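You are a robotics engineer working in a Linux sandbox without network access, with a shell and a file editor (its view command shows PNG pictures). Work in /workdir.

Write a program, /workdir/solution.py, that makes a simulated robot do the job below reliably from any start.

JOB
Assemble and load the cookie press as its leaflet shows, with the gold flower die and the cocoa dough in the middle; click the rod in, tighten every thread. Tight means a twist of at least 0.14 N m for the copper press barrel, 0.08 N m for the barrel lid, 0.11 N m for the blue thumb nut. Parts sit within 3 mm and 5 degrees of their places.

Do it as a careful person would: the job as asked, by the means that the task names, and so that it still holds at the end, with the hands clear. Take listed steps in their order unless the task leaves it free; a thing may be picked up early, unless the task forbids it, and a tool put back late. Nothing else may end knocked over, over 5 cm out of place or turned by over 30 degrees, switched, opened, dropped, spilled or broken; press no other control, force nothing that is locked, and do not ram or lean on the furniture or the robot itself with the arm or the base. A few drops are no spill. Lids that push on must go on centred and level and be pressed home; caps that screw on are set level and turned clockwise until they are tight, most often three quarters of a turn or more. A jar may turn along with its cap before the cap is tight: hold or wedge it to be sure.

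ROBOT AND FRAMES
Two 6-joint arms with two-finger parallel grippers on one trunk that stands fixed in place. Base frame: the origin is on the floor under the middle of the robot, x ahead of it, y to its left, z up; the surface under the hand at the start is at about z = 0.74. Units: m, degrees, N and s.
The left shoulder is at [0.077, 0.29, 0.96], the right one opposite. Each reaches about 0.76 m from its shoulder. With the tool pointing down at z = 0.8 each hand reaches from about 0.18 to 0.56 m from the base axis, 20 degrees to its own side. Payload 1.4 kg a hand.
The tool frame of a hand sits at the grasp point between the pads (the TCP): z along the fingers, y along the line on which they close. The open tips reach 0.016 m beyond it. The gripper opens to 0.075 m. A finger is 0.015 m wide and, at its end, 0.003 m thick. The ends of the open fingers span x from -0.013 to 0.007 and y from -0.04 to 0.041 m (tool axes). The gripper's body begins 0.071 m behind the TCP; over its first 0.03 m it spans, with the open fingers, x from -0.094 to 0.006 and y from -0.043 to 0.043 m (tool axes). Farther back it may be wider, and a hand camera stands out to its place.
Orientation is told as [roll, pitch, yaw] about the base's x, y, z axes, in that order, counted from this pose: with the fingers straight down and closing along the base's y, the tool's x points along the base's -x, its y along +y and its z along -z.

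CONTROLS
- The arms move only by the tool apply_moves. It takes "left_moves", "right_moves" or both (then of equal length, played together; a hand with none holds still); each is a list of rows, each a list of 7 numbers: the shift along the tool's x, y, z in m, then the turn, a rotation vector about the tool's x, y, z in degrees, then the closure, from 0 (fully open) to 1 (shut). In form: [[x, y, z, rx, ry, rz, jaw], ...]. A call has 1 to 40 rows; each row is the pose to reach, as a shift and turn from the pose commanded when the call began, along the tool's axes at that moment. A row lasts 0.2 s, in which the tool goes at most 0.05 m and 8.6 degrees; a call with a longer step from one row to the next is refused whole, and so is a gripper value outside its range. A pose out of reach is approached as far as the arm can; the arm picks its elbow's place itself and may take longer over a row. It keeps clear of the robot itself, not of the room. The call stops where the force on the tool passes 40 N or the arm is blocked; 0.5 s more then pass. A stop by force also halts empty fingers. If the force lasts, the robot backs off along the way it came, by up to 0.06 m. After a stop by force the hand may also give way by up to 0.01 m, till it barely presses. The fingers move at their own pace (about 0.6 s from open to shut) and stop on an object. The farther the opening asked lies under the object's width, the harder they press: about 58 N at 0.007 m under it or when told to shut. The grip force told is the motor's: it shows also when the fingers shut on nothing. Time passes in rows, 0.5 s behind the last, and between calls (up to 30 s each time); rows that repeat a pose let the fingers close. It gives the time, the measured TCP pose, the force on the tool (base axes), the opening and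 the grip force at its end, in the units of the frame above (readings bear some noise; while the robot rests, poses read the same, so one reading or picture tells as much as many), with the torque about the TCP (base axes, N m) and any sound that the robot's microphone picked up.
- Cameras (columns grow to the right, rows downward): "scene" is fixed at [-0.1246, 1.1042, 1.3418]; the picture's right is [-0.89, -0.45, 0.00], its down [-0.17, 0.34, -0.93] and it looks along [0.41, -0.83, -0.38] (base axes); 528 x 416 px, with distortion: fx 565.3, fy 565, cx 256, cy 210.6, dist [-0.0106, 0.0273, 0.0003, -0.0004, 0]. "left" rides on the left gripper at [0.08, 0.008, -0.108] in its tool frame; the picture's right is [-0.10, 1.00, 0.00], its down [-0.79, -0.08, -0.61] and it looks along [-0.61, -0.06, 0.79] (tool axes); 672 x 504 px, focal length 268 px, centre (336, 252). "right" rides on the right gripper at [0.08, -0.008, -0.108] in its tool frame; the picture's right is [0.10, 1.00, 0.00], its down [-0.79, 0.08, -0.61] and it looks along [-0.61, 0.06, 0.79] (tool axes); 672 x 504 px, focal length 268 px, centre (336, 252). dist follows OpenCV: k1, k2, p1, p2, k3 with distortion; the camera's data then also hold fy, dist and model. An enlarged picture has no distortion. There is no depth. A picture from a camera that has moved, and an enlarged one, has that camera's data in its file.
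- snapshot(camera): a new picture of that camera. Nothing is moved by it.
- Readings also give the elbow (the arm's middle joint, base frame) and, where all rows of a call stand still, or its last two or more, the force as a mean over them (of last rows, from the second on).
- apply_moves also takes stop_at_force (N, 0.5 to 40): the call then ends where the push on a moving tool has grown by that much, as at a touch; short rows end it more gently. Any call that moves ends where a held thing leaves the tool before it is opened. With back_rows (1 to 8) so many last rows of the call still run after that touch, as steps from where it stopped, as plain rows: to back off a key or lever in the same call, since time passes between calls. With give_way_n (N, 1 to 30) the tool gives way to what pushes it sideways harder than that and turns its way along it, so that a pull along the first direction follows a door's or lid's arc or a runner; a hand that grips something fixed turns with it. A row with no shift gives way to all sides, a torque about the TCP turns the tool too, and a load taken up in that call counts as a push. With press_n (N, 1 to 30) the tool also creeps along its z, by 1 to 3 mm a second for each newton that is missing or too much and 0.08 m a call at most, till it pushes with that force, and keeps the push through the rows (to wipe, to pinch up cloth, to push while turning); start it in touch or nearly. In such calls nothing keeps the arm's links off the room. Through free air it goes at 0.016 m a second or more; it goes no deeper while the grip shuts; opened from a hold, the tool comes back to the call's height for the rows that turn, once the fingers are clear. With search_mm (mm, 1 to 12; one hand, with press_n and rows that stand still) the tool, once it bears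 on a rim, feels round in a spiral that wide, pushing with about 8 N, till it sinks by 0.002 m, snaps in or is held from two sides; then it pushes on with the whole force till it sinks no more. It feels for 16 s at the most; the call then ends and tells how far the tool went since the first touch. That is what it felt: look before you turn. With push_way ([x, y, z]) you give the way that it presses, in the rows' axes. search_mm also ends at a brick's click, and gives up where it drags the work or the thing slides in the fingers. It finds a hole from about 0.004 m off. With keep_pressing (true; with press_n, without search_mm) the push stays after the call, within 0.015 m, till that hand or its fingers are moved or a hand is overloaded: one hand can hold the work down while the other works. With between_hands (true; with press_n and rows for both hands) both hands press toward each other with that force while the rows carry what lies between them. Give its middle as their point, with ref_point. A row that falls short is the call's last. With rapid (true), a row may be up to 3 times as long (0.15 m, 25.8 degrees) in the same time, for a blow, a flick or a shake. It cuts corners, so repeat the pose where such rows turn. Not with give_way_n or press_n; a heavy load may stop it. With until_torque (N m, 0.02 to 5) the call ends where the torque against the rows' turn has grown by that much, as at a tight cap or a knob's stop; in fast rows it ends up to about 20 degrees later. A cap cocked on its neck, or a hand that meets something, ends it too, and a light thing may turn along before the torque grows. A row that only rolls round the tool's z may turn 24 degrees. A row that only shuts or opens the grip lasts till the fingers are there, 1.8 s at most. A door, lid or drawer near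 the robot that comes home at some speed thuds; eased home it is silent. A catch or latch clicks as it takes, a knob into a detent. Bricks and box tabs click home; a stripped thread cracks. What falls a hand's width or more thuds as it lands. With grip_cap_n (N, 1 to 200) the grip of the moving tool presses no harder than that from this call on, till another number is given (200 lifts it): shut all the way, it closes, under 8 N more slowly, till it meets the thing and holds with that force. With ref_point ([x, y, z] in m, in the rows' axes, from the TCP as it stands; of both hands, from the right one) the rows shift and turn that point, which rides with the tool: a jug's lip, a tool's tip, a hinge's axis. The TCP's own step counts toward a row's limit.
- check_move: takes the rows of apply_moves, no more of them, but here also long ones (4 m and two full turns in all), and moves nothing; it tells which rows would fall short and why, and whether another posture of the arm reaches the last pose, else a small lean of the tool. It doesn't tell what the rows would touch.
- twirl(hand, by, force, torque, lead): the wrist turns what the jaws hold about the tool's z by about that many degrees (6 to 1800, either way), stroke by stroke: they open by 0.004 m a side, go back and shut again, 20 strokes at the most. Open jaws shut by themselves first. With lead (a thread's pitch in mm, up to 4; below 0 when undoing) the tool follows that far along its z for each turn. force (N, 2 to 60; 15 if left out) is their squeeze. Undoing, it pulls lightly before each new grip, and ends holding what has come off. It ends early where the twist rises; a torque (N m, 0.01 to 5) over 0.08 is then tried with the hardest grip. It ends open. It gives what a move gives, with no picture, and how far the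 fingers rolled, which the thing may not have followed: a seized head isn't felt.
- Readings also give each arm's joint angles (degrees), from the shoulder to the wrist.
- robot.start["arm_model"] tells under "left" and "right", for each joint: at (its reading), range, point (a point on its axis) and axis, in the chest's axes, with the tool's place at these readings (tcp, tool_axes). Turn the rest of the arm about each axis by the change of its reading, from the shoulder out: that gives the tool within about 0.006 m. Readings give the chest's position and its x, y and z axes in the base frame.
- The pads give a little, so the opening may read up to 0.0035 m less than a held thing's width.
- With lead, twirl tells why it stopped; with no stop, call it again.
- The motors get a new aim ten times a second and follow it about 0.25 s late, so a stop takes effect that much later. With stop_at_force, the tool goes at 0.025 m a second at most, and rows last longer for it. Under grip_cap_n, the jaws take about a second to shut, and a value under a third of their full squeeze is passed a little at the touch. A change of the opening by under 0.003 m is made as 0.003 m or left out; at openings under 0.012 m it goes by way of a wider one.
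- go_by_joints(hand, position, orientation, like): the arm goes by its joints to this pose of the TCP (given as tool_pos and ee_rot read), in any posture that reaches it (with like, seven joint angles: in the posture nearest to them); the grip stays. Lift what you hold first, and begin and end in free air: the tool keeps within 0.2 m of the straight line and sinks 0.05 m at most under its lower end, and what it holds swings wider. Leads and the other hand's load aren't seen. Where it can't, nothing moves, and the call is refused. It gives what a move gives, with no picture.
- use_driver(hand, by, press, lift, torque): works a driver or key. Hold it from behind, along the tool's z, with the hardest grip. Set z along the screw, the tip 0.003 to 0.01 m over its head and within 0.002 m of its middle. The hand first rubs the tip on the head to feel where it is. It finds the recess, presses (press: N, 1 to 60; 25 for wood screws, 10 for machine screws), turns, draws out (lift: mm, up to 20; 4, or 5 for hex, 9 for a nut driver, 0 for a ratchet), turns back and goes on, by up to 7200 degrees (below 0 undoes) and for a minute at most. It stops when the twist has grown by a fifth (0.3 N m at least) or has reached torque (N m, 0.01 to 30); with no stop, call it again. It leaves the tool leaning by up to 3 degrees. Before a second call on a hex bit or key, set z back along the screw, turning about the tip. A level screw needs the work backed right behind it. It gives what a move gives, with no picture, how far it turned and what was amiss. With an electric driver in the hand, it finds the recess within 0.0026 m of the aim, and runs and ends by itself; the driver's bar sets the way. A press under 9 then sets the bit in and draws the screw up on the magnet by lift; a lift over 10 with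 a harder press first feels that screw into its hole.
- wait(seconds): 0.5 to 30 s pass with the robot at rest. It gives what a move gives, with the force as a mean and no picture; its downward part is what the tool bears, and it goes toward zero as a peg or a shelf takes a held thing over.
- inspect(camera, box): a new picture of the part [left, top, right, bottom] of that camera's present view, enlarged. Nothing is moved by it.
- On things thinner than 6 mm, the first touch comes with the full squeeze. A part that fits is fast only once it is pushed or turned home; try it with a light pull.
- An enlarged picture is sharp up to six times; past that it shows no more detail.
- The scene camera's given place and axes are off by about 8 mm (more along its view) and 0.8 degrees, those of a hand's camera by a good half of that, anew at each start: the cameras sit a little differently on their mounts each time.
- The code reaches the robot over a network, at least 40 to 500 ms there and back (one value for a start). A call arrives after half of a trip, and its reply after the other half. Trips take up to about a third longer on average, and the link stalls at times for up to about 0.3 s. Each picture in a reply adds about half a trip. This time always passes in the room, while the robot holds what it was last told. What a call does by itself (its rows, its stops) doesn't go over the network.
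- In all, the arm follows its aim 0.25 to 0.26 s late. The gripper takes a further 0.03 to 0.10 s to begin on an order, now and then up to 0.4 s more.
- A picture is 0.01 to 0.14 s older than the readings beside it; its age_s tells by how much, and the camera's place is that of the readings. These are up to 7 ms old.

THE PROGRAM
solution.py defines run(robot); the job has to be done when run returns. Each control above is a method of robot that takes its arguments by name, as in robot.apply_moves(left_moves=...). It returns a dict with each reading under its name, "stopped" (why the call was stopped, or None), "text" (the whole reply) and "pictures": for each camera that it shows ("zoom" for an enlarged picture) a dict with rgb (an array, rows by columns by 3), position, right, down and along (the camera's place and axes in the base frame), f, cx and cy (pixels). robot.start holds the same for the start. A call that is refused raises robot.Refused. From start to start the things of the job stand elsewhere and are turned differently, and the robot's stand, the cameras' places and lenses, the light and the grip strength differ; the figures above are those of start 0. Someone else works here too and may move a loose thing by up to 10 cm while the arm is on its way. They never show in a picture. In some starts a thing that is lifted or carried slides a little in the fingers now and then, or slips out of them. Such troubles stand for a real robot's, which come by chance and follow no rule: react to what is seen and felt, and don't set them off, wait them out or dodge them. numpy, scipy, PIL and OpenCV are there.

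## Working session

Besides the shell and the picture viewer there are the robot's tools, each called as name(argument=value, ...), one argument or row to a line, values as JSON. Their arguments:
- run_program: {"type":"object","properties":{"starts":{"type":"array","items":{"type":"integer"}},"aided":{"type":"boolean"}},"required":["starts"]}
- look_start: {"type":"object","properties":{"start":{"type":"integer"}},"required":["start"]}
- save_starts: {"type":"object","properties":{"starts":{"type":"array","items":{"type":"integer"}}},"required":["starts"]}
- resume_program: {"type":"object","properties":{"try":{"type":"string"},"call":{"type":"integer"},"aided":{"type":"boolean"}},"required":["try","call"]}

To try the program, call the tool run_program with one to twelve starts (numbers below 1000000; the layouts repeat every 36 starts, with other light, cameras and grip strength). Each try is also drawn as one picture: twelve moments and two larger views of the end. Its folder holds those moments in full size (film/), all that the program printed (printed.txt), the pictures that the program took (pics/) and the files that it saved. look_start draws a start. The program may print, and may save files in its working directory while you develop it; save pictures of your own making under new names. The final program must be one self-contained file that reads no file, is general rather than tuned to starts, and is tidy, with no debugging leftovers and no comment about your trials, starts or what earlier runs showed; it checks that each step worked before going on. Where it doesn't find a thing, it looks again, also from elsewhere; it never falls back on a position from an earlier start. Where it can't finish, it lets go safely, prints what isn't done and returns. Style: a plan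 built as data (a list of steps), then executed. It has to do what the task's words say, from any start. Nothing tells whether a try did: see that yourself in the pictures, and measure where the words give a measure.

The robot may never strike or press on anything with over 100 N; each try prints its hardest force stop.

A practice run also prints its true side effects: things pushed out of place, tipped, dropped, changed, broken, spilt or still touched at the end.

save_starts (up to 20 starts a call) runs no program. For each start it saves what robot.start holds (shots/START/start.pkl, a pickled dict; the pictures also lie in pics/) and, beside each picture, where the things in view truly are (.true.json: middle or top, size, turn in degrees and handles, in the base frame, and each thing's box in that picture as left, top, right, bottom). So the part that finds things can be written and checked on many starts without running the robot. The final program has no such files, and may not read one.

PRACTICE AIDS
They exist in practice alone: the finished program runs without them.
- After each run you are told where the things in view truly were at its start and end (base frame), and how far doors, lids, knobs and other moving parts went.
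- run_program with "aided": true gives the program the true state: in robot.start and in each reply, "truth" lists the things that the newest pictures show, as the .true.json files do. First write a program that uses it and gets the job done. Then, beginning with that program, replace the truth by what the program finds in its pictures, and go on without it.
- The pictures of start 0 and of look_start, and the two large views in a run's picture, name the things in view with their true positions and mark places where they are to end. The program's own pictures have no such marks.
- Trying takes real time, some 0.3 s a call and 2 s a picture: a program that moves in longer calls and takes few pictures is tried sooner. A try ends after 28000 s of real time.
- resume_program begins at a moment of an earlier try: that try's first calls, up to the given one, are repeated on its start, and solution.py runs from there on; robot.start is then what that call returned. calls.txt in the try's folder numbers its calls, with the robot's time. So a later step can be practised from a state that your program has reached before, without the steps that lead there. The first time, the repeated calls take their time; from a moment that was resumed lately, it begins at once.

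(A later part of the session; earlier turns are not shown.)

```bash
cd /workdir && cat src/job.py
```

```text
# --- The job ----------------------------------------------------------------------------------------------------------

PLAN = [
    ("survey", "table"),
    ("stand", "foot"),
    ("insert", "die"),
    ("insert", "barrel"),
    ("screw", "barrel"),
    ("insert", "honey"),
    ("insert", "cocoa"),
    ("insert", "honey"),
    ("insert", "piston"),
    ("insert", "rod"),
    ("click", "rod"),
    ("insert", "lid"),
    ("screw", "lid"),
    ("inspect", "rod"),
    ("insert", "handle"),
    ("insert", "nut"),
    ("screw", "nut"),
    ("leave", "press"),
]
ATTEMPTS = 6
DOUGH_BED, DOUGH_STEP, ROD_LENGTH = 0.02, 0.0294, 0.094
# Where the hands meet to turn a die over, and the die's pose when turned over.
MEETING, DIE_OVER = np.array([0.4, 0, 0.97]), pose(0.0078 * UP, rot([math.pi, 0, 0]))
# The point of the palm that taps the rod, the jaws' opening meanwhile, its height before and how deep it is aimed.
PALM_POINT, TAP_OPENING, TAP_FROM = np.array([-0.06, 0, -0.0645]), 0.038, 0.07
TAP_DEPTHS = np.arange(0.013, 0.034, 0.0007)
# How far ahead and aside a part is aimed, one after the other, until it goes in.
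AIMS = np.array([(0.3, 0), (1.2, 0), (-0.7, 0), (2, 0), (0.6, 0.8), (0.6, -0.8), (-1.5, 0)]) * 0.0013


def across(tool, ahead, aside):
    """A level shift: square to the line on which the fingers close, and along it."""
    return ahead * np.cross(tool[:3, 1], UP) + aside * tool[:3, 1]


class Job:
    """The steps of the plan. Each can be begun again after trouble."""

    def __init__(self, robot):
        self.world = World(robot)
        self.eyes, self.planner, self.hands = Eyes(self.world), Planner(self.world), Hands(self.world)
        self.worker, self.foot, self.part, self.lost, self.levels = None, None, None, None, {}

    def do(self, action, name):
        """Do one step of the plan, recovering and beginning it again after trouble."""
        trouble = self.part = None
        for _ in range(ATTEMPTS):
            if self.world.heard("crash"):
                raise Trouble("something has broken")
            try:
                if trouble:
                    self.recover(trouble)
                return getattr(self, action)(name)
            except (Trouble, self.world.robot.Refused) as error:
                print(f"{action} {name}: {error}")
                trouble = error
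        raise trouble

    def loose(self, name):
        """The part of that name that is still to be put into the press."""
        unused = (thing for thing in self.world.things if thing.name == name and thing not in self.world.pressed)
        self.part = self.part or next(unused)
        return self.part

    def survey(self, _):
        """Look over the table with both hands' cameras; again from other postures if something is missing."""
        pictures = []
        for arm in self.world.arms:
            at_start = self.world.robot.start["pictures"][arm.side]
            if arm.mount is arm.told_mount and not arm.find_mount(arm.adopt(at_start)):
                arm.find_mount(arm.picture())
        for arm in self.world.arms[::-1]:
            pictures += self.eyes.look_round(arm, SURVEY[arm.side])
        missing = self.eyes.take_stock(pictures)
        if missing:
            for arm in self.world.arms[::-1]:
                pictures += self.eyes.look_round(arm, np.array(SURVEY[arm.side]) + [10, -3, 6, -6, 0, -20])
            missing = self.eyes.take_stock(pictures)
        if missing:
            raise Trouble("not found: " + ", ".join(missing))

    def carrier(self, thing):
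        return next((arm for arm in self.world.arms if arm.held is thing), None)

    def put_aside(self, thing, move):
        if not np.isfinite(move.cost):
            raise Trouble(f"neither hand can get at the {thing.name}")
        self.hands.take(thing, move)
        self.hands.set_down(move.arm, move.end)

    def stand(self, name):
        """Put the foot where one hand can work from above and the other reach in from the side."""
        world, planner = self.world, self.planner
        self.foot, world.pressed = world.named(name), []
        self.worker, in_the_way = planner.choose_site()
        for thing in in_the_way:
            anywhere = [(np.zeros(len(PARTS[thing.name].grasps)), PARTS[thing.name].grasps)] * 2
            self.put_aside(thing, planner.detour(thing, self.worker, anywhere))
        if np.linalg.norm((self.foot.T[:3, 3] - planner.site)[:2]) > 0.012:
            ends = planner.each_arm(planner.handling, self.foot, pose(planner.site))
            move = planner.best_move(self.foot, planner.each_arm(planner.handling, self.foot, self.foot.T), ends)
            if not np.isfinite(move.cost):
                self.put_aside(self.foot, planner.detour(self.foot, self.worker, ends))
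                move = planner.best_move(self.foot, planner.each_arm(planner.handling, self.foot, self.foot.T), ends)
            self.put_aside(self.foot, move)
        world.pressed = [self.foot]

    def entries(self, thing):
        """Poses in which a part can go into the press.

        The handle has to fit the square, and leave the rod free to be held."""
        entry = pose(apply(self.foot.T, PARTS[thing.name].entry * UP))
        if thing.name != "handle":
            return entry @ TURNS
        yaws = azimuth(self.world.named("rod").T[:3, 0]) + np.arange(0, 360, 90)
        costs = self.planner.hold(self.worker, self.foot.T[:3, 3], yaws)[0]
        return spun(entry, yaws[costs <= costs.min() + 1])

    def fetch(self, thing):
        """Take a part in a grasp in which it can go into the press, by way of a free spot if that is easier."""
        planner = self.planner
        ends = planner.each_arm(planner.fitting, thing, self.entries(thing))
        for last in (False, True):
            move = planner.best_move(thing, planner.each_arm(planner.handling, thing, thing.T), ends)
            direct = last or move.cost < 7 or thing.name == "rod"
            aside = Move(np.inf) if direct else planner.detour(thing, self.worker, ends)
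            if np.isfinite(move.cost) and move.cost <= aside.cost:
                return self.hands.take(thing, move)
            self.put_aside(thing, aside)

    def turn_over(self, giver):
        """Pass a die that is held upside down to the other hand, which takes it from the other face."""
        die, taker, part, planner = giver.held, self.world.other(giver), PARTS["die"], self.planner
        facing = spun(pose(MEETING), (-40, -20, 0, 20, 40)) @ pose(axes=rot([-giver.sign * math.pi / 2, 0, 0]))
        poses = np.vstack(facing[:, None] @ TURNS)
        grasps = spun(DIE_OVER, (90, -90))[:, None] @ part.grasps
        down = np.min([planner.handling(taker, die, lie)[0] for lie in planner.lies(die, self.worker)], 0)
        costs = (planner.awkwardness(giver, poses @ inv(die.grip), 0, part.width) + 3 * down[:, None]
                 + planner.awkwardness(taker, poses @ grasps[:, :, None], 0, part.opening))
        if not np.isfinite(costs.min()):
            raise Trouble("the die cannot be turned over as it is held")
        way, lean, turn = np.unravel_index(costs.argmin(), costs.shape)
        self.hands.approach(giver, poses[turn] @ inv(die.grip), 0)
        self.hands.feel(giver)
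        self.hands.take_over(taker, grasps[way, lean])
        die.grip = die.grip @ DIE_OVER

    def line_up(self, arm, thing):
        """Look at the press past the held part. Gives the part's poses at its entry and where it is let go."""
        world, hands, part = self.world, self.hands, PARTS[thing.name]
        ends = self.entries(thing)
        over = max(world.top() - ends[0, 2, 3], 0) + 0.008
        tools = ends @ inv(thing.grip)
        costs = self.planner.awkwardness(arm, tools, over, arm.width, [thing] + world.pressed)
        ahead, aside, higher = part.view
        views = np.array([[shifted(tool, (over + up * higher) * UP + across(tool, ahead, side * aside))
                           for up in (1, 0) for side in (1, -1)] for tool in tools])
        looking = self.planner.awkwardness(arm, views, 0, arm.width, [thing] + world.pressed)
        costs = costs[:, None] + 0.3 * looking + [0, 0, 2, 2]
        if not np.isfinite(costs.min()):
            raise Trouble(f"the {thing.name} cannot be put in as it is held")
        best = np.unravel_index(costs.argmin(), costs.shape)
        hands.approach(arm, views[best], 0)
        hands.feel(arm)
        hands.spot(arm, self.foot, least=0.3)
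        axes, target = ends[best[0], :3, :3], self.foot
        if thing.name in ("rod", "lid", "handle", "nut"):
            target = world.named("piston" if thing.name == "rod" else "rod")
            hands.spot(arm, target, LEANING, 0.25)
        if thing.name == "handle":
            self.read_square(arm, target)
            axes = rot(UP * wrap(angle_about(UP, axes[:, 0], target.T[:3, 0]), math.pi / 2)) @ axes
        level = apply(inv(target.T), self.foot.T[:3, 3])[2]
        entry = pose(apply(target.T, (level + max(part.entry, 0.21 * (thing.name == "lid"))) * UP), axes)
        entry[2, 3] = self.foot.T[2, 3] + part.entry
        base = self.foot if thing.name == "lid" else target
        x, y, _ = apply(base.T, (part.release[0] + (base is target) * level) * UP)
        end = pose([x, y, self.foot.T[2, 3] + part.release[0]], axes)
        arm.slide(shifted(entry, over * UP) @ inv(thing.grip), speed=0.012)
        return entry, end

    def read_square(self, arm, rod):
        """Measure how the square on the rod is turned."""
        picture = self.hands.close_up(arm, Thing("square", rod.T, [SQUARE]), 0.012)
        spread = [0.0003] * 3 + [0.002, 0.002, 0.2]
        fits = [self.world.find(picture, rod, spread, guess=rod.T @ turn, count=1, only=[SQUARE]) for turn in TURNS[:6]]
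        fit = max(filter(None, fits), key=lambda fit: fit.support, default=None)
        if fit:
            rod.T = pose(rod.T[:3, 3], fit.T[:3, :3])

    def insert(self, name):
        """Put a part into the press."""
        world, hands, part = self.world, self.hands, PARTS[name]
        thing = self.loose(name)
        if thing in world.pressed:
            return
        if not self.carrier(thing):
            self.fetch(thing)
        arm = self.carrier(thing)
        if name == "die" and hands.upside_down(arm):
            self.turn_over(arm)
            raise Trouble("the die lay upside down and has to be taken anew")
        for ahead, aside in AIMS:
            end = self.offer(arm, -ahead if name == "nut" else ahead, aside)
            if self.entered(arm):
                break
            hands.rise(arm, world.top() + 0.008 - world.pose_of(thing)[2, 3])
        else:
            raise Trouble(f"the {name} does not go in")
        hands.let_go(arm, 0.03 if name == "piston" else min(part.opening + 0.006, 0.075))
        thing.T = pose([*end[:2, 3], self.foot.T[2, 3] + self.rest_height(thing)], end[:3, :3])
        lowest = apply(arm.tool, [0, 0, 0.016])[2]
        hands.rise(arm, max(world.top(), thing.corners()[:, 2].max()) + 0.012 - lowest)
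        if not (self.in_place(thing, arm) or name == "die" and self.prod(thing)):
            raise Lost(thing, "in its place")

    def offer(self, arm, ahead, aside):
        """Centre the held part over the press by sight, a little ahead and aside, and lower it. Gives its goal."""
        hands, thing = self.hands, arm.held
        entry, end = self.line_up(arm, thing)
        shift = across(arm.tool, ahead, aside)
        hands.bring(arm, shifted(entry, shift + 0.003 * UP))
        for _ in range(3):
            shift += hands.sight(arm)
            miss = (self.world.pose_of(thing) - shifted(entry, shift))[:3, 3]
            if np.linalg.norm(miss * [1, 1, 0.3]) < 0.0008:
                break
            hands.bring(arm, shifted(entry, shift), 0.0006)
        step = 0.002 if thing.name in ("rod", "handle", "nut") else 0.003
        hands.lower(arm, shifted(entry, shift), shifted(end, shift), step)
        return end

    def entered(self, arm):
        """Whether the held part is far enough in to be let go.

        The foot's mouth is shallow, so there it has to look centred too. Dough that meets the rim swings unfelt."""
        name, shallow = arm.held.name, arm.held.name in ("die", "barrel")
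        if shallow:
            self.hands.sight(arm)
        elif PARTS[name].force is None:
            self.hands.feel(arm)
            if tilt(self.world.pose_of(arm.held)) > 8:
                raise Trouble("the dough has caught on the barrel's rim")
        at = (self.world.pose_of(arm.held) - self.foot.T)[:3, 3]
        if at[2] < PARTS[name].release[1] and not (shallow and np.linalg.norm(at[:2]) > 0.002):
            return True
        return name in THREADS and self.caught(arm)

    def prod(self, die):
        """Push down, with the shut fingers, a die that hangs aslant in the foot. Tells whether it is in place then."""
        world, hands, arm = self.world, self.hands, self.worker
        if not world.on_press(die.middle(), 0.005):
            return False
        tools = TURNS @ top_grasps(PARTS["die"].rest, [0])[0]
        costs = self.planner.awkwardness(arm, pose(self.foot.T[:3, 3]) @ tools, 0.03, 0, [die, self.foot])
        tool = tools[costs.argmin()]
        hands.approach(arm, shifted(tool, self.foot.T[:3, 3]), 0.03, 0.001)
        hands.spot(arm, self.foot, least=0.3)
        arm.slide(shifted(tool, self.foot.T[:3, 3] + 0.022 * UP), within=0.0015)
        arm.slide(shifted(tool, self.foot.T[:3, 3]), speed=0.003)
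        hands.rise(arm, 0.03)
        return self.in_place(die)

    def caught(self, arm):
        """Lift a little to see if the held part's thread has taken, so that the press comes along; then set it back."""
        world, hands, foot = self.world, self.hands, self.foot
        low, before = world.pose_of(arm.held), arm.tool
        hands.rise(arm, 0.012)
        lifted = arm.tool
        if arm.held.name == "barrel":
            arm.slide(shifted(lifted, self.planner.free_way(arm, foot, 0.028)))
        picture = hands.close_up(arm, foot, 0.02)
        guesses = foot.T, arm.tool @ inv(before) @ foot.T
        fits = [hands.find_press(picture, T, NEARBY * [0.8, 0.8, 0.6, 3, 3, 1]) for T in guesses]
        left, carried = [fit.merit if fit else 0 for fit in fits]
        arm.slide(lifted)
        if carried < max(left, 0.3):
            return False
        hands.lower(arm, world.pose_of(arm.held), shifted(low, -0.005 * UP), 0.003)
        return True

    def rest_height(self, thing):
        doughs = sum(PARTS[other.name].force is None for other in self.world.pressed)
        return PARTS[thing.name].rest or DOUGH_BED + DOUGH_STEP * doughs

    def peer(self, aside, turn):
        """Bring the working hand's camera over the press, at a distance from its axis."""
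        arm, axis = self.worker, self.foot.T[:3, 3] * [1, 1, 0]
        yaws = azimuth(axis - arm.base) + turn + np.arange(-30, 31, 15)
        height = (self.world.top() + 0.035) * UP
        tools = np.array([pose(axis + (0.08 - aside) * heading(yaw) + height, hand_axes(yaw, -lean))
                          for yaw in yaws for lean in (0, 15, 30)])
        costs = self.planner.awkwardness(arm, tools, 0, 0.075)
        if np.isfinite(costs.min()):
            self.hands.approach(arm, tools[costs.argmin()], 0, 0.075)
        return arm

    def in_place(self, thing, arm=None):
        """Look, if need be from several sides, whether a part lies where it should in the press.

        If so, it counts as a part of the press from now on."""
        world, brittle, before = self.world, PARTS[thing.name].force is None, thing.T
        world.pressed.append(thing)
        height = self.rest_height(thing) - DOUGH_STEP * brittle
        thing.T = upright(before, apply(self.foot.T, height * UP))
        views = [(0.012, 0), (0.012, 60), (0.012, -60)] if brittle else [(0.07, 0), (0.07, 70), (0.05, -70)]
        for view in ([None] if arm and not brittle else []) + views:
            eye = self.peer(*view) if view else arm
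            try:
                self.hands.spot(eye, self.foot, least=0.3)
                self.hands.spot(eye, thing, PERCHED, 0.5 if brittle else 0.35)
            except Lost:
                continue
            at = inv(self.foot.T) @ thing.T
            play, lean = (0.008, 9) if brittle else (0.0045, 4.5)
            if abs(at[2, 3] - height) < play and np.linalg.norm(at[:2, 3]) < 0.004 and tilt(at) < lean:
                return True
        world.pressed.remove(thing)
        return False

    def click(self, name):
        """Tap the rod home with the palm, a little deeper each time; a lasting push would crush the dough."""
        world, hands, arm = self.world, self.hands, self.worker
        rod = world.named(name)
        if not world.heard("snap"):
            tools = pose(apply(rod.T, ROD_LENGTH * UP)) @ TURNS @ pose(axes=FINGERS_DOWN) @ pose(-PALM_POINT)
            costs = self.planner.awkwardness(arm, tools, TAP_FROM, TAP_OPENING, world.pressed)
            if not np.isfinite(costs.min()):
                raise Trouble("the hand cannot get over the rod")
            hands.approach(arm, tools[costs.argmin()], TAP_FROM, TAP_OPENING)
            hands.spot(arm, self.foot, least=0.3)
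            hands.spot(arm, rod, PERCHED, 0.3)
            x, y, _ = apply(rod.T, ROD_LENGTH * UP)
            touch = pose([x, y, self.foot.T[2, 3] + PARTS[name].rest + ROD_LENGTH], tools[costs.argmin(), :3, :3])
            arm.slide(shifted(touch, TAP_FROM * UP) @ pose(-PALM_POINT), within=0.0015, point=PALM_POINT, rise=1)
            arm.relax()
            over = arm.chain.forward(arm.aim + arm.offsets)
            for depth in TAP_DEPTHS:
                arm.flick(shifted(over, -(TAP_FROM + depth) * UP))
                if arm.stopped or world.heard("snap") or world.heard("crash"):
                    break
            hands.rise(arm, max(touch[2, 3] + TAP_FROM - apply(arm.tool, PALM_POINT)[2], 0))
        if not world.heard("snap"):
            raise Trouble("the rod did not click")
        rod.T = shifted(rod.T, -0.002 * UP)

    def inspect(self, name):
        """See how the square on the rod is turned, so that the handle can be taken to match."""
        arm, rod = self.peer(0.07, 0), self.world.named(name)
        self.hands.spot(arm, self.foot, least=0.3)
        self.hands.spot(arm, rod, LEANING, 0.25)
        self.read_square(arm, rod)

    def hold_rod(self):
        """Take hold of the rod under the handle with the other hand, so that it cannot turn with the nut.

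        Should the rod slip as the nut gets tight, the handle comes round against the fingers and stops it."""
        world, hands, holder = self.world, self.hands, self.world.other(self.worker)
        (cost,), (tool,) = self.planner.hold(self.worker, self.foot.T[:3, 3], [azimuth(world.named("handle").T[:3, 0])])
        if not np.isfinite(cost):
            raise Trouble("the other hand cannot reach the rod")
        hold = shifted(tool, -self.foot.T[:3, 3])
        hands.approach(holder, tool @ pose([0, 0, -HOLD_WAY]), 0, PARTS["rod"].opening)
        for back, spread in ((0.025, 1.3 * ON_TABLE), (0, NEARBY)):
            hands.spot(holder, self.foot, spread, 0.3)
            holder.slide(shifted(hold, self.foot.T[:3, 3]) @ pose([0, 0, -back]), within=0.001 + back / 10, point=PAD)
        holder.anchored = True
        hands.shut(holder, world.named("rod"), FULL_GRIP)
        return holder.q

    def release_rod(self):
        holder = self.world.other(self.worker)
        if holder.anchored:
            holder.set_jaw(PARTS["rod"].opening)
            holder.slide(holder.tool @ pose([0, 0, -HOLD_WAY]))
            holder.anchored = False

    def screw(self, name):
        """Run a part down its thread stroke by stroke and tighten it, pushing so that the foot cannot turn along."""
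        world, hands, arm = self.world, self.hands, self.worker
        thing, part, thread = world.named(name), PARTS[name], THREADS[name]
        other = self.hold_rod() if name == "nut" else None
        yaws = self.planner.sweep(arm, thing, thing.T[:3, 3], other)
        if len(yaws) < 8:
            raise Trouble(f"there is no room to turn the {name}")
        grasps = spun(np.eye(4), yaws) @ thread.grasp
        tools = pose(thing.T[:3, 3] + 0.026 * UP) @ grasps
        best = self.planner.awkwardness(arm, tools, 0, part.opening, world.pressed).argmin()
        above, grasp = tools[best], grasps[best]
        hands.approach(arm, above, 0, part.opening)
        self.levels.setdefault(name, self.level(arm, thing))
        arm.slide(pose(thing.T[:3, 3]) @ grasp)
        self.tighten(arm, thing, yaws)
        hands.rise(arm, above[2, 3] - arm.tool[2, 3])
        arm.slide(above, speed=0.02)
        self.release_rod()
        if self.levels[name] - self.level(arm, thing) < part.rest - thread.seat - 0.0025:
            raise Trouble(f"the {name} is not screwed home")
        thing.T = self.foot.T @ pose(thread.seat * UP)
        if name != "nut":
            self.foot.body.append((thing.body[0][0], pose(thread.seat * UP)))
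            world.things.remove(thing)
            world.pressed.remove(thing)

    def tighten(self, arm, thing, yaws):
        """Turn in long strokes within a range of yaws, then in short steps until the twist is that of its thread."""
        hands, thread = self.hands, THREADS[thing.name]
        sweep, stiff, tight = yaws[0] - yaws[-1], False, False
        while not tight:
            left = 360 * thread.turns - 40 - thing.screwed
            if left < -400:
                raise Trouble(f"the {thing.name} does not get tight")
            freely = left > 20 and not stiff
            stroke = min(left if freely else 70, sweep)
            grip = hands.turn_to(arm, thing, yaws[0] - (sweep - stroke) / 2)
            if freely:
                angles = np.linspace(0, stroke, int(stroke / (45 if thread.push else 110)) + 2)[1:]
                stiff = hands.twist(arm, thing, grip, angles, thread.push, 0.6 * thread.twist) is not None
            else:
                twist = hands.twist(arm, thing, grip, np.arange(5, stroke + 1, 5), 1.3 * thread.push, thread.twist)
                stiff, tight = False, twist is not None and twist > thread.twist
            arm.set_jaw(PARTS[thing.name].opening)

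    def level(self, arm, thing):
        """Measure how high a part sits on the press."""
        self.hands.spot(arm, self.foot, least=0.3)
        self.hands.spot(arm, thing, PERCHED, 0.3)
        return (inv(self.foot.T) @ thing.T)[2, 3]

    def leave(self, _):
        for arm in self.world.arms:
            self.world.park(arm)

    def recover(self, trouble):
        """Get the hands clear, put down what cannot be used as it is held, and look for what is lost."""
        world, hands = self.world, self.hands
        lost = self.lost = trouble.thing if isinstance(trouble, Lost) else self.lost
        for arm in sorted(world.arms, key=lambda arm: arm.anchored):
            if arm.anchored:
                self.release_rod()
                continue
            if arm.held and not hands.holds(arm):
                lost = self.lost = arm.held
                hands.let_go(arm, PARTS[lost.name].opening)
                lost.T = shifted(lost.T, (TABLE - lost.corners()[:, 2].min()) * UP)
            elif not arm.held and arm.jaw > 0.99:
                arm.set_jaw(min(arm.width + 0.016, 0.075))
            load = arm.held.corners(world.pose_of(arm.held))[:, 2] if arm.held else []
            low = min([apply(arm.tool, [0, 0, 0.016])[2], *load])
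            near = world.pressed and np.linalg.norm((arm.tool - self.foot.T)[:2, 3]) < 0.07
            if low < (world.top() + 0.008 if near else TABLE + 0.05):
                hands.rise(arm, (world.top() + 0.012 if near else TABLE + 0.055) - low)
        for arm in world.arms:
            if arm.held is lost is not None:
                self.release_unseen(arm)
            elif arm.held and not lost and arm.held.name != "rod":
                self.put_back(arm)
        if lost:
            self.find_again(lost)
            self.lost = None

    def release_unseen(self, arm):
        """Open the fingers on a part that no longer shows between them, low over a free spot in case it is there."""
        thing, last = arm.held, self.world.pose_of(arm.held)
        try:
            self.put_back(arm)
        except Lost:
            thing.T = shifted(last, (TABLE - last[2, 3]) * UP)
        if arm.held:
            self.hands.let_go(arm, PARTS[thing.name].opening)

    def put_back(self, arm):
        """Put the held part down on a free spot, if the hand can reach one."""
        thing = arm.held
        lies = np.array([T @ turn for T in self.planner.lies(thing, self.worker) for turn in TURNS])
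        if not len(lies):
            return
        costs = self.planner.awkwardness(arm, lies @ inv(thing.grip), PARTS[thing.name].rise, opening_for(thing))
        if np.isfinite(min(costs)):
            self.hands.set_down(arm, lies[np.argmin(costs)])

    def find_again(self, thing):
        """Look for a part that was moved or has fallen; it may have fallen into its place."""
        world = self.world
        if thing in world.pressed:
            self.eyes.look_for(self.foot)
        elif thing is self.part and world.on_press(thing.middle(), 0.07) and self.in_place(thing):
            return
        elif thing.name == "rod":
            holder = world.named("rod holder")
            if self.eyes.look_for(holder):
                thing.T = shifted(holder.T, 0.008 * UP)
        elif not self.eyes.look_for(thing) and not world.on_press(thing.middle()):
            raise Lost(thing, "to be seen anywhere")

    def give_up(self):
        """Leave nothing in the hands, and the hands clear."""
        self.lost = None
        for step in (lambda: self.recover(Trouble()), lambda: self.leave(None)):
            try:
                step()
            except Exception as error:
                print(f"while letting go: {error}")


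def run(robot):
    """Carry out the plan; where a step cannot be done, let go and tell what is left."""
    job = Job(robot)
    for count, (action, name) in enumerate(PLAN):
        try:
            job.do(action, name)
        except Exception as error:
            job.give_up()
            print(f"Stopped: {error}. Not done: " + ", ".join(" ".join(step) for step in PLAN[count:]))
            return
    print("The cookie press is assembled and loaded.")
```

```bash
cd /workdir && cat src/hands.py
```

```text
# --- Handling a part --------------------------------------------------------------------------------------------------

# How far a thing may be from where it is expected: along and about three axes.
ON_TABLE = np.array([0.004, 0.004, 0.002, 0.004, 0.004, 0.004])
NEARBY = np.array([0.0015, 0.0015, 0.0015, 0.004, 0.004, 0.004])
UNDER_HAND = np.array([0.0015, 0.0015, 0.0006, 0.001, 0.001, 0.001])
PERCHED = np.array([0.002, 0.002, 0.003, 0.03, 0.03, 0.004])
LEANING = np.array([0.0015, 0.0015, 0.001, 0.015, 0.015, 0.3])
IN_HAND = np.array([0.002, 0.0006, 0.002, 0.012, 0.03, 0.01])
SLIPPED = np.array([0.008, 0.002, 0.008, 0.03, 0.15, 0.03])
PAD = np.array([0, 0, 0.012])


def upright(T, position):
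    return pose(position, rot(swing(T[:3, 2], UP)) @ T[:3, :3])


def tilt(T):
    return math.degrees(math.acos(min(T[2, 2], 1)))


class Hands:
    """Looking closely, taking, carrying, setting down and turning."""

    def __init__(self, world):
        self.world = world

    def close_up(self, arm, thing, margin):
        corners = thing.corners(self.world.pose_of(thing))
        return arm.picture(corners + margin * unit(corners - corners.mean(0)))

    def spot(self, arm, thing, spread=ON_TABLE, least=0.4):
        """Measure where a thing stands. A lying barrel is also tried end for end."""
        guesses, fits = [thing.T], []
        if thing.name == "handle" or tilt(thing.T) > 45:
            spread = np.r_[spread[:5], 12 * spread[5]]
        if tilt(thing.T) > 45:
            guesses.append(turned(thing.T, math.pi * UP, thing.middle()))
        for wider in (1, 2.5):
            picture = self.close_up(arm, thing, 2.5 * wider * spread[0])
            widened = spread * [wider, wider, 1, 1, 1, 1]
            fits += [self.world.find(picture, thing, widened, guess=guess) for guess in guesses]
            fit = best_of(fits)
            if fit and fit.support > 0.6:
                break
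        if fit is None or fit.support < least:
            raise Lost(thing, "where it was")
        if thing.name == "foot":
            # From afar a picture tells the distance less well than the table's height does.
            sight = fit.T[:3, 3] - picture.T[:3, 3]
            fit.T[:3, 3] += (TABLE - fit.T[2, 3]) * sight / sight[2] / (1 + 0.12 / (sight @ sight))
        self.world.move(thing, fit.T)

    def holds(self, arm):
        return arm.spans(PARTS[arm.held.name].width, 0.006)

    def feel(self, arm, margin=0.008):
        """Measure how the held part lies in the fingers; gives the picture.

        Only the picture tells whether a brittle part is still there."""
        thing, brittle = arm.held, PARTS[arm.held.name].force is None
        if not self.holds(arm):
            raise Lost(thing, "in the fingers")
        picture = self.close_up(arm, thing, margin)
        fit = self.world.find(picture, thing, IN_HAND, arm.tool[:3, :3])
        if fit is None or fit.support < (0.65 if brittle else 0.5):
            fit = best_of([fit, self.world.find(picture, thing, SLIPPED, arm.tool[:3, :3], count=8)])
        near = fit and np.linalg.norm(thing.middle(fit.T) - thing.middle()) < 0.016
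        if fit and fit.support > (0.25 if near else 1 if brittle else 0.6):
            thing.grip = inv(arm.tool) @ fit.T
        elif brittle:
            raise Lost(thing, "in the fingers")
        if thing.name == "rod":
            self.feel_rod(arm, picture)
        return picture

    def feel_rod(self, arm, picture):
        """Note if the held rod has slid along its length.

        Its shaft looks the same then, but is smooth only up to three sharp steps."""
        rod, drops = arm.held, np.arange(-0.008, 0.042, 0.0005)
        T = inv(picture.T) @ self.world.pose_of(rod)
        front = unit(inv(T)[:3, 3] * [1, 1, 0])

        def sharpness(radius, height):
            points = [radius * front + side * np.cross(UP, front) + np.outer(height + end - drops, UP)
                      for end in (-0.0006, 0.0006) for side in (-0.0012, 0, 0.0012)]
            colours = picture.sample(picture.smooth(), picture.project(apply(T, np.array(points)))) + 15
            step = np.linalg.norm(np.log(colours[:3].mean(0) / colours[3:].mean(0)), axis=-1)
            return step / (step + 0.5)

        steps = np.array([2 * sharpness(0.005, 0.0719), sharpness(0.004, 0.082), sharpness(0.0023, 0.094)])
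        shaft = np.max([sharpness(0.005, height) for height in np.arange(0.045, 0.07, 0.001)], 0)
        score = (steps + 2 * ndimage.maximum_filter1d(steps, 5)).sum(0) / 3 - 2 * shaft
        if score.max() > 1.2 and abs(drops[score.argmax()]) > 0.002:
            rod.grip = rod.grip @ pose(-drops[score.argmax()] * UP)
            fit = self.world.find(picture, rod, IN_HAND * 0.5, arm.tool[:3, :3], count=1)
            rod.grip = inv(arm.tool) @ fit.T if fit else rod.grip

    def upside_down(self, arm):
        """Whether the floor of the held die is uppermost, to judge by the height at which its holes show."""
        picture = self.feel(arm)
        T, spread = inv(picture.T) @ self.world.pose_of(arm.held), [0.0003] * 3 + [0.002, 0.002, 0.2]
        low, high = [best_of(locate(picture, [(HOLES, at)], T @ turn, T, spread, count=1) for turn in TURNS[:4])
                     for at in (np.eye(4), pose(0.0049 * UP))]
        return bool(high) and high.merit > max(0.45, low.merit if low else 0)

    def find_press(self, picture, T, spread):
        """Fit the press with its foot near T. Through a held barrel, the die's holes show best."""
        world, press = self.world, self.world.press()
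        fits = [world.find(picture, press, spread, guess=T, count=2)]
        if picture.arm.held.name == "barrel":
            press.body = [(HOLES, pose(PARTS["die"].rest * UP))]
            fits += [world.find(picture, press, [*spread[:5], 0.2], guess=T @ turn, count=1) for turn in TURNS[:4]]
        return best_of(fit for fit in fits if fit and fit.seen > 0.03)

    def sight(self, arm):
        """Measure the held part and the press under it in one picture. Gives how far off the press was thought.

        Under the nut there shows little but the handle, whose play makes it no guide."""
        foot = self.world.pressed[0]
        fit = self.find_press(self.feel(arm, 0.018), foot.T, UNDER_HAND)
        if fit and fit.support < 0.25 and fit.seen > 0.1:
            raise Lost(foot, "under the hand")
        if fit is None or fit.support < 0.55 or arm.held.name == "nut":
            return np.zeros(3)
        level = (arm.held.T - foot.T)[2, 3] * UP
        shift = apply(fit.T, level) - apply(foot.T, level)
        self.world.move(foot, shifted(foot.T, shift))
        return shift

    def approach(self, arm, goal, rise, opening=None):
        """Go to a pose that much above the goal, with the other hand out of the way."""
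        if not self.world.other(arm).anchored:
            self.world.park(self.world.other(arm))
        if opening:
            arm.open_on_the_way(opening)
        self.world.travel(arm, shifted(goal, rise * UP))

    def rise(self, arm, height):
        """Go straight up, or as steeply as the arm's reach allows."""
        inward = unit((arm.base - arm.tool[:3, 3]) * [1, 1, 0])
        slopes = (1, 0), (0.8, 0), (1, 0.15), (1, 0.3), (1, -0.3), (1, 0.6), (1, 1), (0.5, 0)
        goals = np.array([shifted(arm.tool, height * (up * UP + back * inward)) for up, back in slopes])
        arm.slide(goals[np.argmax(np.minimum(arm.chain.solve(goals)[1], 0.015))], speed=0.012)

    def shut(self, arm, thing, force):
        """Close the fingers on a part; gives its pose in the hand."""
        part = PARTS[thing.name]
        if force:
            arm.set_jaw(0, force)
        else:
            arm.pinch(part.width)
        if not (arm.spans(part.width, 0.004) or arm.rest().spans(part.width, 0.004)):
            arm.set_jaw(opening_for(thing))
            raise Lost(thing, "between the fingers")
        grip = inv(arm.tool) @ thing.T
        return shifted(grip, [0, -apply(grip, apply(inv(grip), PAD) * UP)[1], 0])

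    def take(self, thing, move):
        """Take a part and lift it clear."""
        arm, part = move.arm, PARTS[thing.name]
        self.approach(arm, move.start @ move.grasp, part.rise, opening_for(thing))
        planned = inv(thing.T) @ move.start
        for spread in (ON_TABLE, NEARBY):
            before = thing.T
            try:
                self.spot(arm, thing, np.maximum(spread, PERCHED) if self.world.on_press(thing.middle()) else spread)
            except Lost:
                if spread is ON_TABLE:
                    raise
            if gap(before, thing.T)[1] > 25:
                raise Trouble(f"the {thing.name} lies the other way round")
            arm.slide(thing.T @ planned @ move.grasp, within=0.0009, point=PAD)
        thing.T = thing.T @ planned
        thing.grip, arm.held = self.shut(arm, thing, part.force), thing
        self.rise(arm, part.rise)
        height = self.world.pose_of(thing)[2, 3]
        self.feel(arm)
        sunk = height - self.world.pose_of(thing)[2, 3]
        if sunk > 0.008:
            self.rise(arm, sunk)

    def bring(self, arm, T, within=None):
        """Take the held part straight to a pose."""
        arm.slide(T @ inv(arm.held.grip), within, arm.held.grip[:3, 3])

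    def lower(self, arm, start, end, step):
        """Take the held part down in steps until it bears on something. Joints that hardly have to move stay still."""
        thing, forces = arm.held, [arm.force[2]]
        offset = arm.q - arm.line(start @ inv(thing.grip))[-1]
        for share in np.linspace(0, 1, int((start[2, 3] - end[2, 3]) / step + 0.5) + 1)[1:]:
            goal = between(start, end, share)
            q = arm.line(goal @ inv(thing.grip))[-1] + offset
            arm.follow([np.where(np.abs(q - arm.q) > SLACK, q, arm.q)], 0.003, learn=False)
            arm.expect_free()
            height = self.world.pose_of(thing)[2, 3]
            lag, felt = height - goal[2, 3], arm.force[2] - np.median(forces)
            if lag > 0.007 or height < start[2, 3] - 0.002 and (lag > 0.004 or lag + felt / 1000 > 0.0045):
                break
            forces.append(arm.force[2])
        arm.relax()

    def let_go(self, arm, opening):
        thing = arm.held
        self.world.pose_of(thing)
        arm.set_jaw(opening)
        arm.held = thing.grip = None

    def set_down(self, arm, T):
        """Put the held part on the table."""
        thing, part = arm.held, PARTS[arm.held.name]
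        self.approach(arm, T @ inv(thing.grip), part.rise)
        if part.force:
            self.feel(arm)
        self.bring(arm, shifted(T, 0.006 * UP), 0.002)
        self.lower(arm, shifted(T, 0.006 * UP), shifted(T, -0.009 * UP), 0.003)
        self.let_go(arm, part.opening)
        thing.T = pose([*thing.T[:2, 3], T[2, 3]], T[:3, :3])
        self.rise(arm, part.rise)
        self.spot(arm, thing)

    def take_over(self, taker, grasp):
        """Take a part out of the other hand, coming along the fingers."""
        giver = self.world.other(taker)
        thing, part, away = giver.held, PARTS[giver.held.name], pose([0, 0, -HOLD_WAY])
        taker.open_on_the_way(part.opening)
        self.world.travel(taker, self.world.pose_of(thing) @ grasp @ away)
        try:
            for back, spread in ((0.025, 0.006), (0.008, 0.002), (0, 0.001)):
                fit = self.world.find(self.close_up(taker, thing, 0.02), thing, [spread] * 3 + [6 * spread] * 3)
                if fit is None or fit.support < 0.45:
                    raise Trouble(f"the {thing.name} does not show in the other hand")
                thing.grip = inv(giver.tool) @ fit.T
                taker.slide(fit.T @ grasp @ pose([0, 0, -back]), within=0.0009 + back / 10, point=PAD, rise=1)
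            self.world.pose_of(thing)
            thing.grip = self.shut(taker, thing, part.force)
            giver.held, taker.held = None, thing
            giver.set_jaw(part.opening)
        finally:
            empty = giver if taker.held else taker
            empty.slide(empty.tool @ away)

    def turn_to(self, arm, thing, yaw):
        """Swing the open hand round a part on the press to a yaw and shut it. Gives the part's pose in the hand."""
        grasp, point = THREADS[thing.name].grasp, thing.T[:3, 3]
        outward = azimuth(point - arm.base)
        now = outward + wrap(rpy(arm.tool[:3, :3])[2] - outward, 360)
        if abs(now - yaw) > 5:
            path = spun(pose(point), np.linspace(now, yaw, int(abs(now - yaw) / 3) + 2)[1:]) @ grasp
            arm.follow(arm.chain.solve(path)[0], 0.06, steady=True, rapid=True)
            arm.expect_free()
        self.spot(arm, thing, NEARBY, 0.3)
        thing.T = spun(pose(thing.T[:3, 3]), [yaw])[0]
        arm.slide(thing.T @ grasp, within=0.0012, point=PAD)
        return self.shut(arm, thing, THREADS[thing.name].force)

    def twist(self, arm, thing, grip, angles, push, limit):
        """Turn a part clockwise to each of the angles, pushing the harder the more it resists.

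        Gives the twist if that passed the limit or the press began to shift, else None."""
        start, pitch = thing.T, THREADS[thing.name].pitch

        def path(a, b):
            angles = np.linspace(a, b, int(abs(b - a) / 3) + 2)[1:]
            parts = [shifted(T, -pitch * angle / 360 * UP) for T, angle in zip(spun(start, -angles), angles)]
            return arm.chain.solve(np.array(parts) @ inv(grip))[0]

        gone, twist, ended = 0.0, 0.0, False
        if push:
            arm.follow(path(0, 0), 0.02, steady=True, push=push)
        for angle in angles:
            push = min(push * (1.15 if twist > 0.6 * limit else 1), 26)
            arm.follow(path(gone, angle), 0.03 if push else 0.05, steady=True, push=push, rapid=not push)
            arm.expect_free()
            gone, twist, now = angle, arm.torque[2], arm.tool @ grip
            if twist > limit:
                twist = (twist + arm.rest().torque[2]) / 2
            ended = twist > limit or np.linalg.norm((now - start)[:2, 3]) > 0.005 or tilt(now) > 3
            if ended:
                break
        gone -= wrap(math.degrees(angle_about(UP, start[:3, 0], now[:3, 0])) + gone, 360)
        if push or ended:
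            arm.follow(path(gone, gone), 0.02, steady=True, push=push / 2)
        thing.T, thing.screwed = shifted(start, -pitch * gone / 360 * UP), thing.screwed + gone
        return twist if ended else None
```

```bash
cd /workdir && cat src/eyes.py src/parts.py
```

```text
# --- Surveying and searching ------------------------------------------------------------------------------------------

# Joint angles from which the cameras between them see the whole table.
SURVEY = {
    "left": [(2, 14, 76, 71, 101, -87), (60, -7, 109, 74, 119, -69), (13, 2, 91, 80, 92, -13),
             (12, 23, 65, 81, 83, -13), (38, -6, 85, 81, 98, 21), (-3, 8, 88, 77, 81, 34),
             (22, -10, 101, 81, 87, 39), (40, 11, 85, 80, 94, 73), (3, 20, 61, 80, 74, 83),
             (10, 46, 58, 76, 90, 55), (45, 45, 58, 76, 100, -40), (-11, 45, 60, 80, 75, -80)],
    "right": [(45, 1, 101, 51, 112, -82), (62, 8, 82, 64, 114, -80), (20, 11, 72, 78, 87, -47),
              (37, 20, 69, 76, 88, -16), (41, 37, 41, 81, 76, 37), (34, 28, 60, 81, 66, 50),
              (39, 18, 76, 79, 80, 50), (13, 9, 88, 70, 60, 53), (58, 20, 66, 74, 90, 54),
              (35, 46, 58, 76, 90, 55), (57, 45, 58, 76, 100, -40), (22, 45, 60, 80, 75, -80)],
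}
STOCK = ["die holder", "plate", "cocoa", "honey", "honey", "foot", "lid", "nut", "barrel", "rod holder", "handle",
         "piston"]
FROM_AFAR = np.array([0.003, 0.003, 0.0015, 0.01, 0.01, 0.12])
DIE_SEATS = [pose([x, 0, 0.02]) for x in (-0.08, 0, 0.08)]


def sighting(picture, thing, fit):
    return picture, thing, apply(inv(picture.T), thing.middle(fit.T))


class Eyes:
    """Finding the things on the table."""

    def __init__(self, world):
        self.world = world

    def look_round(self, arm, postures):
        """Pictures from those of the postures that are clear of everything."""
        pictures = []
        self.world.park(self.world.other(arm))
        for q in np.radians(postures):
            if not arm.held:
                arm.open_on_the_way(0.075)
            if self.world.clearance(arm, q[None])[0] > 0.03:
                self.world.travel(arm, arm.chain.forward(q))
                pictures.append(arm.picture())
        return pictures

    def landmark(self, thing, pictures):
        """Sightings of a thing in pictures whose poses are still some degrees off: those that mostly agree."""
        found = []
        for picture in pictures:
            for T, score in patches([picture], LOOKS[thing.name], 2):
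                way = T[:3, 3] - picture.T[:3, 3]
                side = unit(np.cross(way, UP))
                thing.T = T
                fit = self.world.find(picture, thing, [0.004, 0.004, 0.06 * np.linalg.norm(way), 0.04, 0.04, 0.04],
                                      np.array([side, np.cross(unit(way), side), unit(way)]).T, count=2)
                if fit and fit.support > 0.55:
                    found.append((picture, fit, score * (fit.support - 0.5)))
        thing.T = None
        if not found:
            return []
        places = np.array([fit.T[:2, 3] for _, fit, _ in found])
        near = spatial.distance.cdist(places, places) < 0.045
        agreed = near[np.argmax(near @ [weight for _, _, weight in found])]
        thing.T = pose([*np.median(places[agreed], 0), TABLE])
        return [sighting(picture, thing, fit) for (picture, fit, _), ok in zip(found, agreed) if ok]

    def fits(self, thing, T, pictures, count):
        """Fits of a thing, put at T, in the pictures that show that place best."""
        i, j = np.rint((T[:2, 3] - GRID[0, 0]) / CELL).astype(int).clip(8, np.array(GRID.shape[:2]) - 9)
        weights = [from_above(picture, 0.012)[1][i - 8:i + 9, j - 8:j + 9].min() for picture in pictures]
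        thing.T = T
        found = [(pictures[k], self.world.find(pictures[k], thing, FROM_AFAR, count=1))
                 for k in np.argsort(weights)[::-1][:count] if weights[k] > 0]
        return [(picture, fit) for picture, fit in found if fit]

    def weigh(self, thing, guess, pictures):
        """How well the edges bear out a thing near a guessed pose, and the pose that they agree on."""
        found = [fit for _, fit in self.fits(thing, guess, pictures, 5)]
        if not found:
            return 0.0, guess
        turn = np.median([rotvec(fit.T[:3, :3] @ guess[:3, :3].T)[2] for fit in found])
        shift = np.median([thing.middle(fit.T) for fit in found], 0) - thing.middle(guess)
        agreed = shifted(turned(guess, turn * UP, thing.middle(guess)), shift * [1, 1, 0])
        return np.mean([fit.merit for fit in found]), agreed

    def search(self, thing, pictures, near=None):
        """Find a thing by its colour and check it by its edges; near is a place and a distance to keep to."""
        look, before = LOOKS[thing.name], thing.T
        taken = [other for other in self.world.standing([thing]) if other.name not in BEDS.get(thing.name, ())
                 and not (thing.name == "foot" and other in self.world.pressed)]
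        best = look.least, None
        for T, score in patches(pictures, look, 10, near):
            if any(other.distance(T[:3, 3] + look.height * UP) < 0.004 for other in taken):
                continue
            T = shifted(T, self.world.ground(thing, T[:3, 3]) * UP)
            tries = [self.weigh(thing, T @ lie, pictures) for lie in look.lies]
            tries.append(self.weigh(thing, max(tries, key=first)[1], pictures))
            best = max(best, *[(merit + 0.2 * score, T) for merit, T in tries], key=first)
            if best[0] > 0.88:
                break
        thing.T = before
        if best[1] is not None:
            self.world.move(thing, best[1])
        return best[1] is not None

    def look_for(self, thing):
        """Find a thing again, from those postures first that look at where it was."""
        last, pictures = thing.middle(), []

        def askance(arm, posture):
            seen = apply(inv(arm.chain.forward(np.radians(posture)) @ arm.mount), last)
            return np.linalg.norm(seen[:2]) / max(seen[2], 0.01) + 4 * np.linalg.norm(seen)

        views = {arm: sorted(SURVEY[arm.side], key=lambda posture: askance(arm, posture)) for arm in self.world.arms}
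        nearer, farther = sorted(views, key=lambda arm: (bool(arm.held), askance(arm, views[arm][0])))
        for arm, postures, near in ((nearer, views[nearer][:4], (last, 0.14)),
                                    (nearer, views[nearer][4:], (last, 0.25)),
                                    (farther, views[farther], None)):
            pictures += self.look_round(arm, postures)
            if pictures and self.search(thing, pictures, near):
                return True
        return False

    def take_stock(self, pictures):
        """Calibrate the arms and find everything in the pictures. Gives the names of what is missing."""
        world = self.world
        world.things = [Thing(name) for name in ("foot", "lid", "nut")]
        sightings = [seen for thing in world.things for seen in self.landmark(thing, pictures)]
        if len(sightings) < 8:
            return ["foot"]
        world.calibrate(sightings, pictures)
        world.things, missing = [], []
        for name in STOCK:
            thing = Thing(name)
            if name == "die holder":
                thing.body += [(DIE, seat) for seat in DIE_SEATS]
            bed = [other for other in world.things if other.name in BEDS.get(name, ())]
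            if not self.search(thing, pictures, (bed[0].T[:3, 3], 0.075) if bed else None):
                missing.append(name)
                continue
            world.things.append(thing)
            if name == "die holder":
                self.sort_dies(thing, pictures)
            if name == "rod holder":
                world.things.append(Thing("rod", shifted(thing.T, 0.008 * UP)))
        marks = [thing for thing in world.things if thing.name not in ("rod", "barrel", "plate", "die holder")]
        world.calibrate([sighting(picture, thing, fit) for thing in marks
                         for picture, fit in self.fits(thing, thing.T, pictures, 24) if fit.support > 0.55], pictures)
        for thing in world.things:
            if thing.name in ("barrel", "plate", "die holder"):
                self.search(thing, pictures, (thing.middle(), 0.03))
        if not missing:
            world.named("rod").T[:2, 3] = world.named("rod holder").T[:2, 3]
        self.map_table(pictures)
        return missing

    def sort_dies(self, holder, pictures):
        """Tell the gold die from the other two on their holder."""
        gold = colour_map(pictures, LOOKS["die"].height, LOOKS["die"].colour)[0]
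        seats = [holder.T @ seat for seat in DIE_SEATS]
        seats.sort(key=lambda T: -gold[np.linalg.norm(GRID - T[:2, 3], axis=-1) < 0.02].mean())
        holder.body = holder.body[:1]
        self.world.things += [Thing(name, T) for name, T in zip(("die", "other die", "other die"), seats)]

    def map_table(self, pictures):
        """The table's outline, and blocks for whatever else stands on it: a large one is the leaflet, leaning back."""
        share, weight = colour_map(pictures, 0.0, bare)
        free = cv2.morphologyEx(np.uint8(share > 0.5), cv2.MORPH_OPEN, np.ones((5, 5)))
        labels, _ = ndimage.label(free)
        top = labels == np.argmax(np.bincount(labels[labels > 0]))
        self.world.table = spatial.ConvexHull(GRID[top]).equations
        known = np.zeros(top.shape, np.uint8)
        for thing in self.world.things:
            cells = np.int32((thing.corners()[:, :2] - GRID[0, 0]) / CELL)
            cv2.fillConvexPoly(known, cv2.convexHull(cells[:, ::-1].copy()), 1)
        unknown = cv2.dilate(known, np.ones((7, 7))) == 0
        rest = unknown & (share < 0.3) & (weight > 0.05) & (self.world.inside(GRID) > 0.006)
        labels, count = ndimage.label(cv2.morphologyEx(np.uint8(rest), cv2.MORPH_OPEN, np.ones((9, 9))))
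        for cells in (GRID[labels == k + 1] for k in range(count)):
            plan = cells[spatial.ConvexHull(cells).vertices] * 1000
            height = 265 if np.ptp(cells[:, 1]) > 0.25 and len(cells) * CELL ** 2 > 0.025 else 45
            base = np.c_[plan, np.zeros(len(plan))]
            corners = np.vstack([base, base + [0.55 * height, 0, height]])
            self.world.things.append(Thing("clutter", pose(TABLE * UP), [Block(corners)]))


# --- How each part is handled -----------------------------------------------------------------------------------------

SPINS = np.arange(0, 360, 15)
TURNS = spun(np.eye(4), SPINS)


def top_grasps(tip, leans):
    """Tool poses in an upright part's frame, with the lowest corner of the fingers at the height tip."""
    grasps = []
    for lean in leans:
        axes = hand_axes(0, -lean)
        pad = np.array([0.001 + 0.003 * math.sin(math.radians(lean)), 0, 0.012])
        grasps.append(pose([*-(axes @ pad)[:2], tip - (FINGER[:4] @ axes[2]).min() / 1000], axes))
    return np.array(grasps)


def wall_grasps(leans, ahead):
    """Tool poses across the barrel's wall, as high as collar and palm allow, with its axis ahead of the TCP."""
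    pad = spatial.ConvexHull(FINGER[:, [0, 2]] / 1000).equations
    collar = np.array([(x, 0, 0.099) for x in np.linspace(-0.011, 0.011, 5)])
    grasps = []
    for lean in leans:
        for flip in (0, math.pi):
            axes = hand_axes(0, -lean) @ rot(flip * UP)
            for height in (0.072, 0.064, 0.056, 0.048):
                grasp = pose(height * UP - ahead * axes[:, 2], axes)
                beside = (apply(inv(grasp), collar)[:, [0, 2]] @ pad[:, :2].T + pad[:, 2]).max(1).min()
                if beside > 0.004 and apply(inv(grasp), BARREL.corners)[:, 2].min() > -0.06:
                    grasps.append(grasp)
                    break
    return np.array(grasps)


class Part:
    """How a part is handled. Lengths are given in mm, and heights are those of its bottom in the press.

    width, tip, force: where and how hard the fingers hold it (no force: it is brittle).
    lean: how far the hand may lean at the press.
    view: from how far ahead, aside and above the hand looks at the press.
    entry, release, rest: where the part is lined up, between which heights it is let go, and where it comes to lie.
    rise: how far it is lifted to be clear of its place."""

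    def __init__(self, shapes, width, tip, force, lean=0, view=(0, 0, 0), entry=0, release=(0, 0), rest=0, rise=30,
                 grasps=None):
        self.shapes, self.force = shapes, force
        self.width, self.tip, self.entry, self.rest, self.rise = np.array([width, tip, entry, rest, rise]) / 1000
        self.view, self.release = np.array(view) / 1000, np.array(release) / 1000
        self.opening = min(self.width + 0.016, 0.075)
        self.grasps = top_grasps(self.tip, (-10, 0, 10, 20, 27, 34, 40, 45, 50)) if grasps is None else grasps
        self.fit = np.degrees(np.arccos(-self.grasps[:, 2, 2])) < lean + 0.5
        self.turns, self.dislike = np.array([TURNS] * len(self.grasps)), np.zeros((len(self.grasps), 1))


class Tube(Part):
    """A part that is taken across its wall; with the ends of the fingers only where the hand cannot get nearer."""

    def __init__(self, *arguments):
        full, shallow = wall_grasps(range(30, 141, 10), 0.001), wall_grasps((70, 90, 110), 0.009)
        super().__init__(*arguments, np.vstack([full, shallow]))
        self.dislike[len(full):] = 5


class Bar(Part):
    """A part that is not round. It can be taken by an end too, and swings into line as the fingers close on it."""

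    def __init__(self, *arguments):
        super().__init__(*arguments)
        pivots = [np.eye(4)] * len(self.grasps) + [pose([-0.028, 0, 0])] * 4
        self.grasps = np.array(pivots) @ np.vstack([self.grasps, self.grasps[-4:]])
        self.fit = np.r_[self.fit, [False] * 4]
        angles = np.arange(-45, 46, 15)
        ends = spun(np.eye(4), (0, 180))
        self.turns = np.array([[end @ turn @ inv(at) for end in ends for turn in spun(at, angles)] for at in pivots])
        self.dislike = np.tile(np.abs(angles), 2) / 10


class Thread:
    """A thread: pitch and seat of its part (mm), turns, and the grasp, grip, push and twist that tighten it."""

    def __init__(self, pitch, seat, turns, tip, lean, force, push, twist):
        self.pitch, self.seat, self.turns = pitch / 1000, seat / 1000, turns
        self.force, self.push, self.twist = force, push, twist
        self.grasp = top_grasps(tip / 1000, [lean])[0]


PARTS = {
    "foot": Part([FOOT], 57, 19, 30),
    "die": Part([DIE], 47, 2.5, 20, 20, (0, 60, 0), 36.5, (30.5, 35), 17),
    "barrel": Tube([BARREL], 48, 103.5, FULL_GRIP, 62, (0, 75, 12), 36.5, (25, 34.5), 30, 50),
    "honey": Part([DOUGH], 39, 16, None, 34, (0, 50, 0), 141, (124, 131)),
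    "cocoa": Part([DOUGH], 39, 16, None, 34, (0, 50, 0), 141, (124, 131)),
    "piston": Part([PISTON], 18, 15, 25, 20, (0, 50, 0), 141, (120, 130), 108.2),
    "rod": Part([SHAFT, SQUARE, STUD], 10, 45, FULL_GRIP, 50, (0, 15, 30), 138, (123, 128.5), 121, 50),
    "lid": Part([LID], 56.4, 7, 30, 27, (40, 0, 0), 204, (126, 135), 131),
    "handle": Bar([HANDLE], 20, 4, 30, 27, (0, 28, 0), 216.5, (194, 198.5), 191),
    "nut": Part([NUT], 25.4, 5, 25, 27, (28, 0, 0), 216.5, (206, 212), 209.7),
}
THREADS = {
    "barrel": Thread(3, 23.8, 2, 103.5, 0, 40, 12, 0.25),
    "lid": Thread(3, 124.5, 2, 5, -10, 40, 12, 0.2),
    "nut": Thread(1, 203.5, 6, 5, 0, 35, 0, 0.25),
}
STANDS = {"plate": [PLATE], "rod holder": [ROD_HOLDER], "die holder": [DIE_HOLDER], "other die": [DIE],
          "shelf": [SHELF]}
SHAPES = {**STANDS, **{name: part.shapes for name, part in PARTS.items()}}
# What may overlap what, seen from above, and how high above the table it then stands.
BEDS = {"honey": {"plate": 0.0037}, "cocoa": {"plate": 0.0037}, "die": {"die holder": 0.02},
        "die holder": {"die": 0, "other die": 0}, "plate": {"honey": 0, "cocoa": 0}, "rod holder": {"rod": 0}}
WHOLE_PRESS = [Turned([(0, 0), (40, 0), (29, 16), (29, 147), (0, 147)], [], []),
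               Turned([(0, 0), (12, 0), (12, 215), (0, 215)], [], [])]
```

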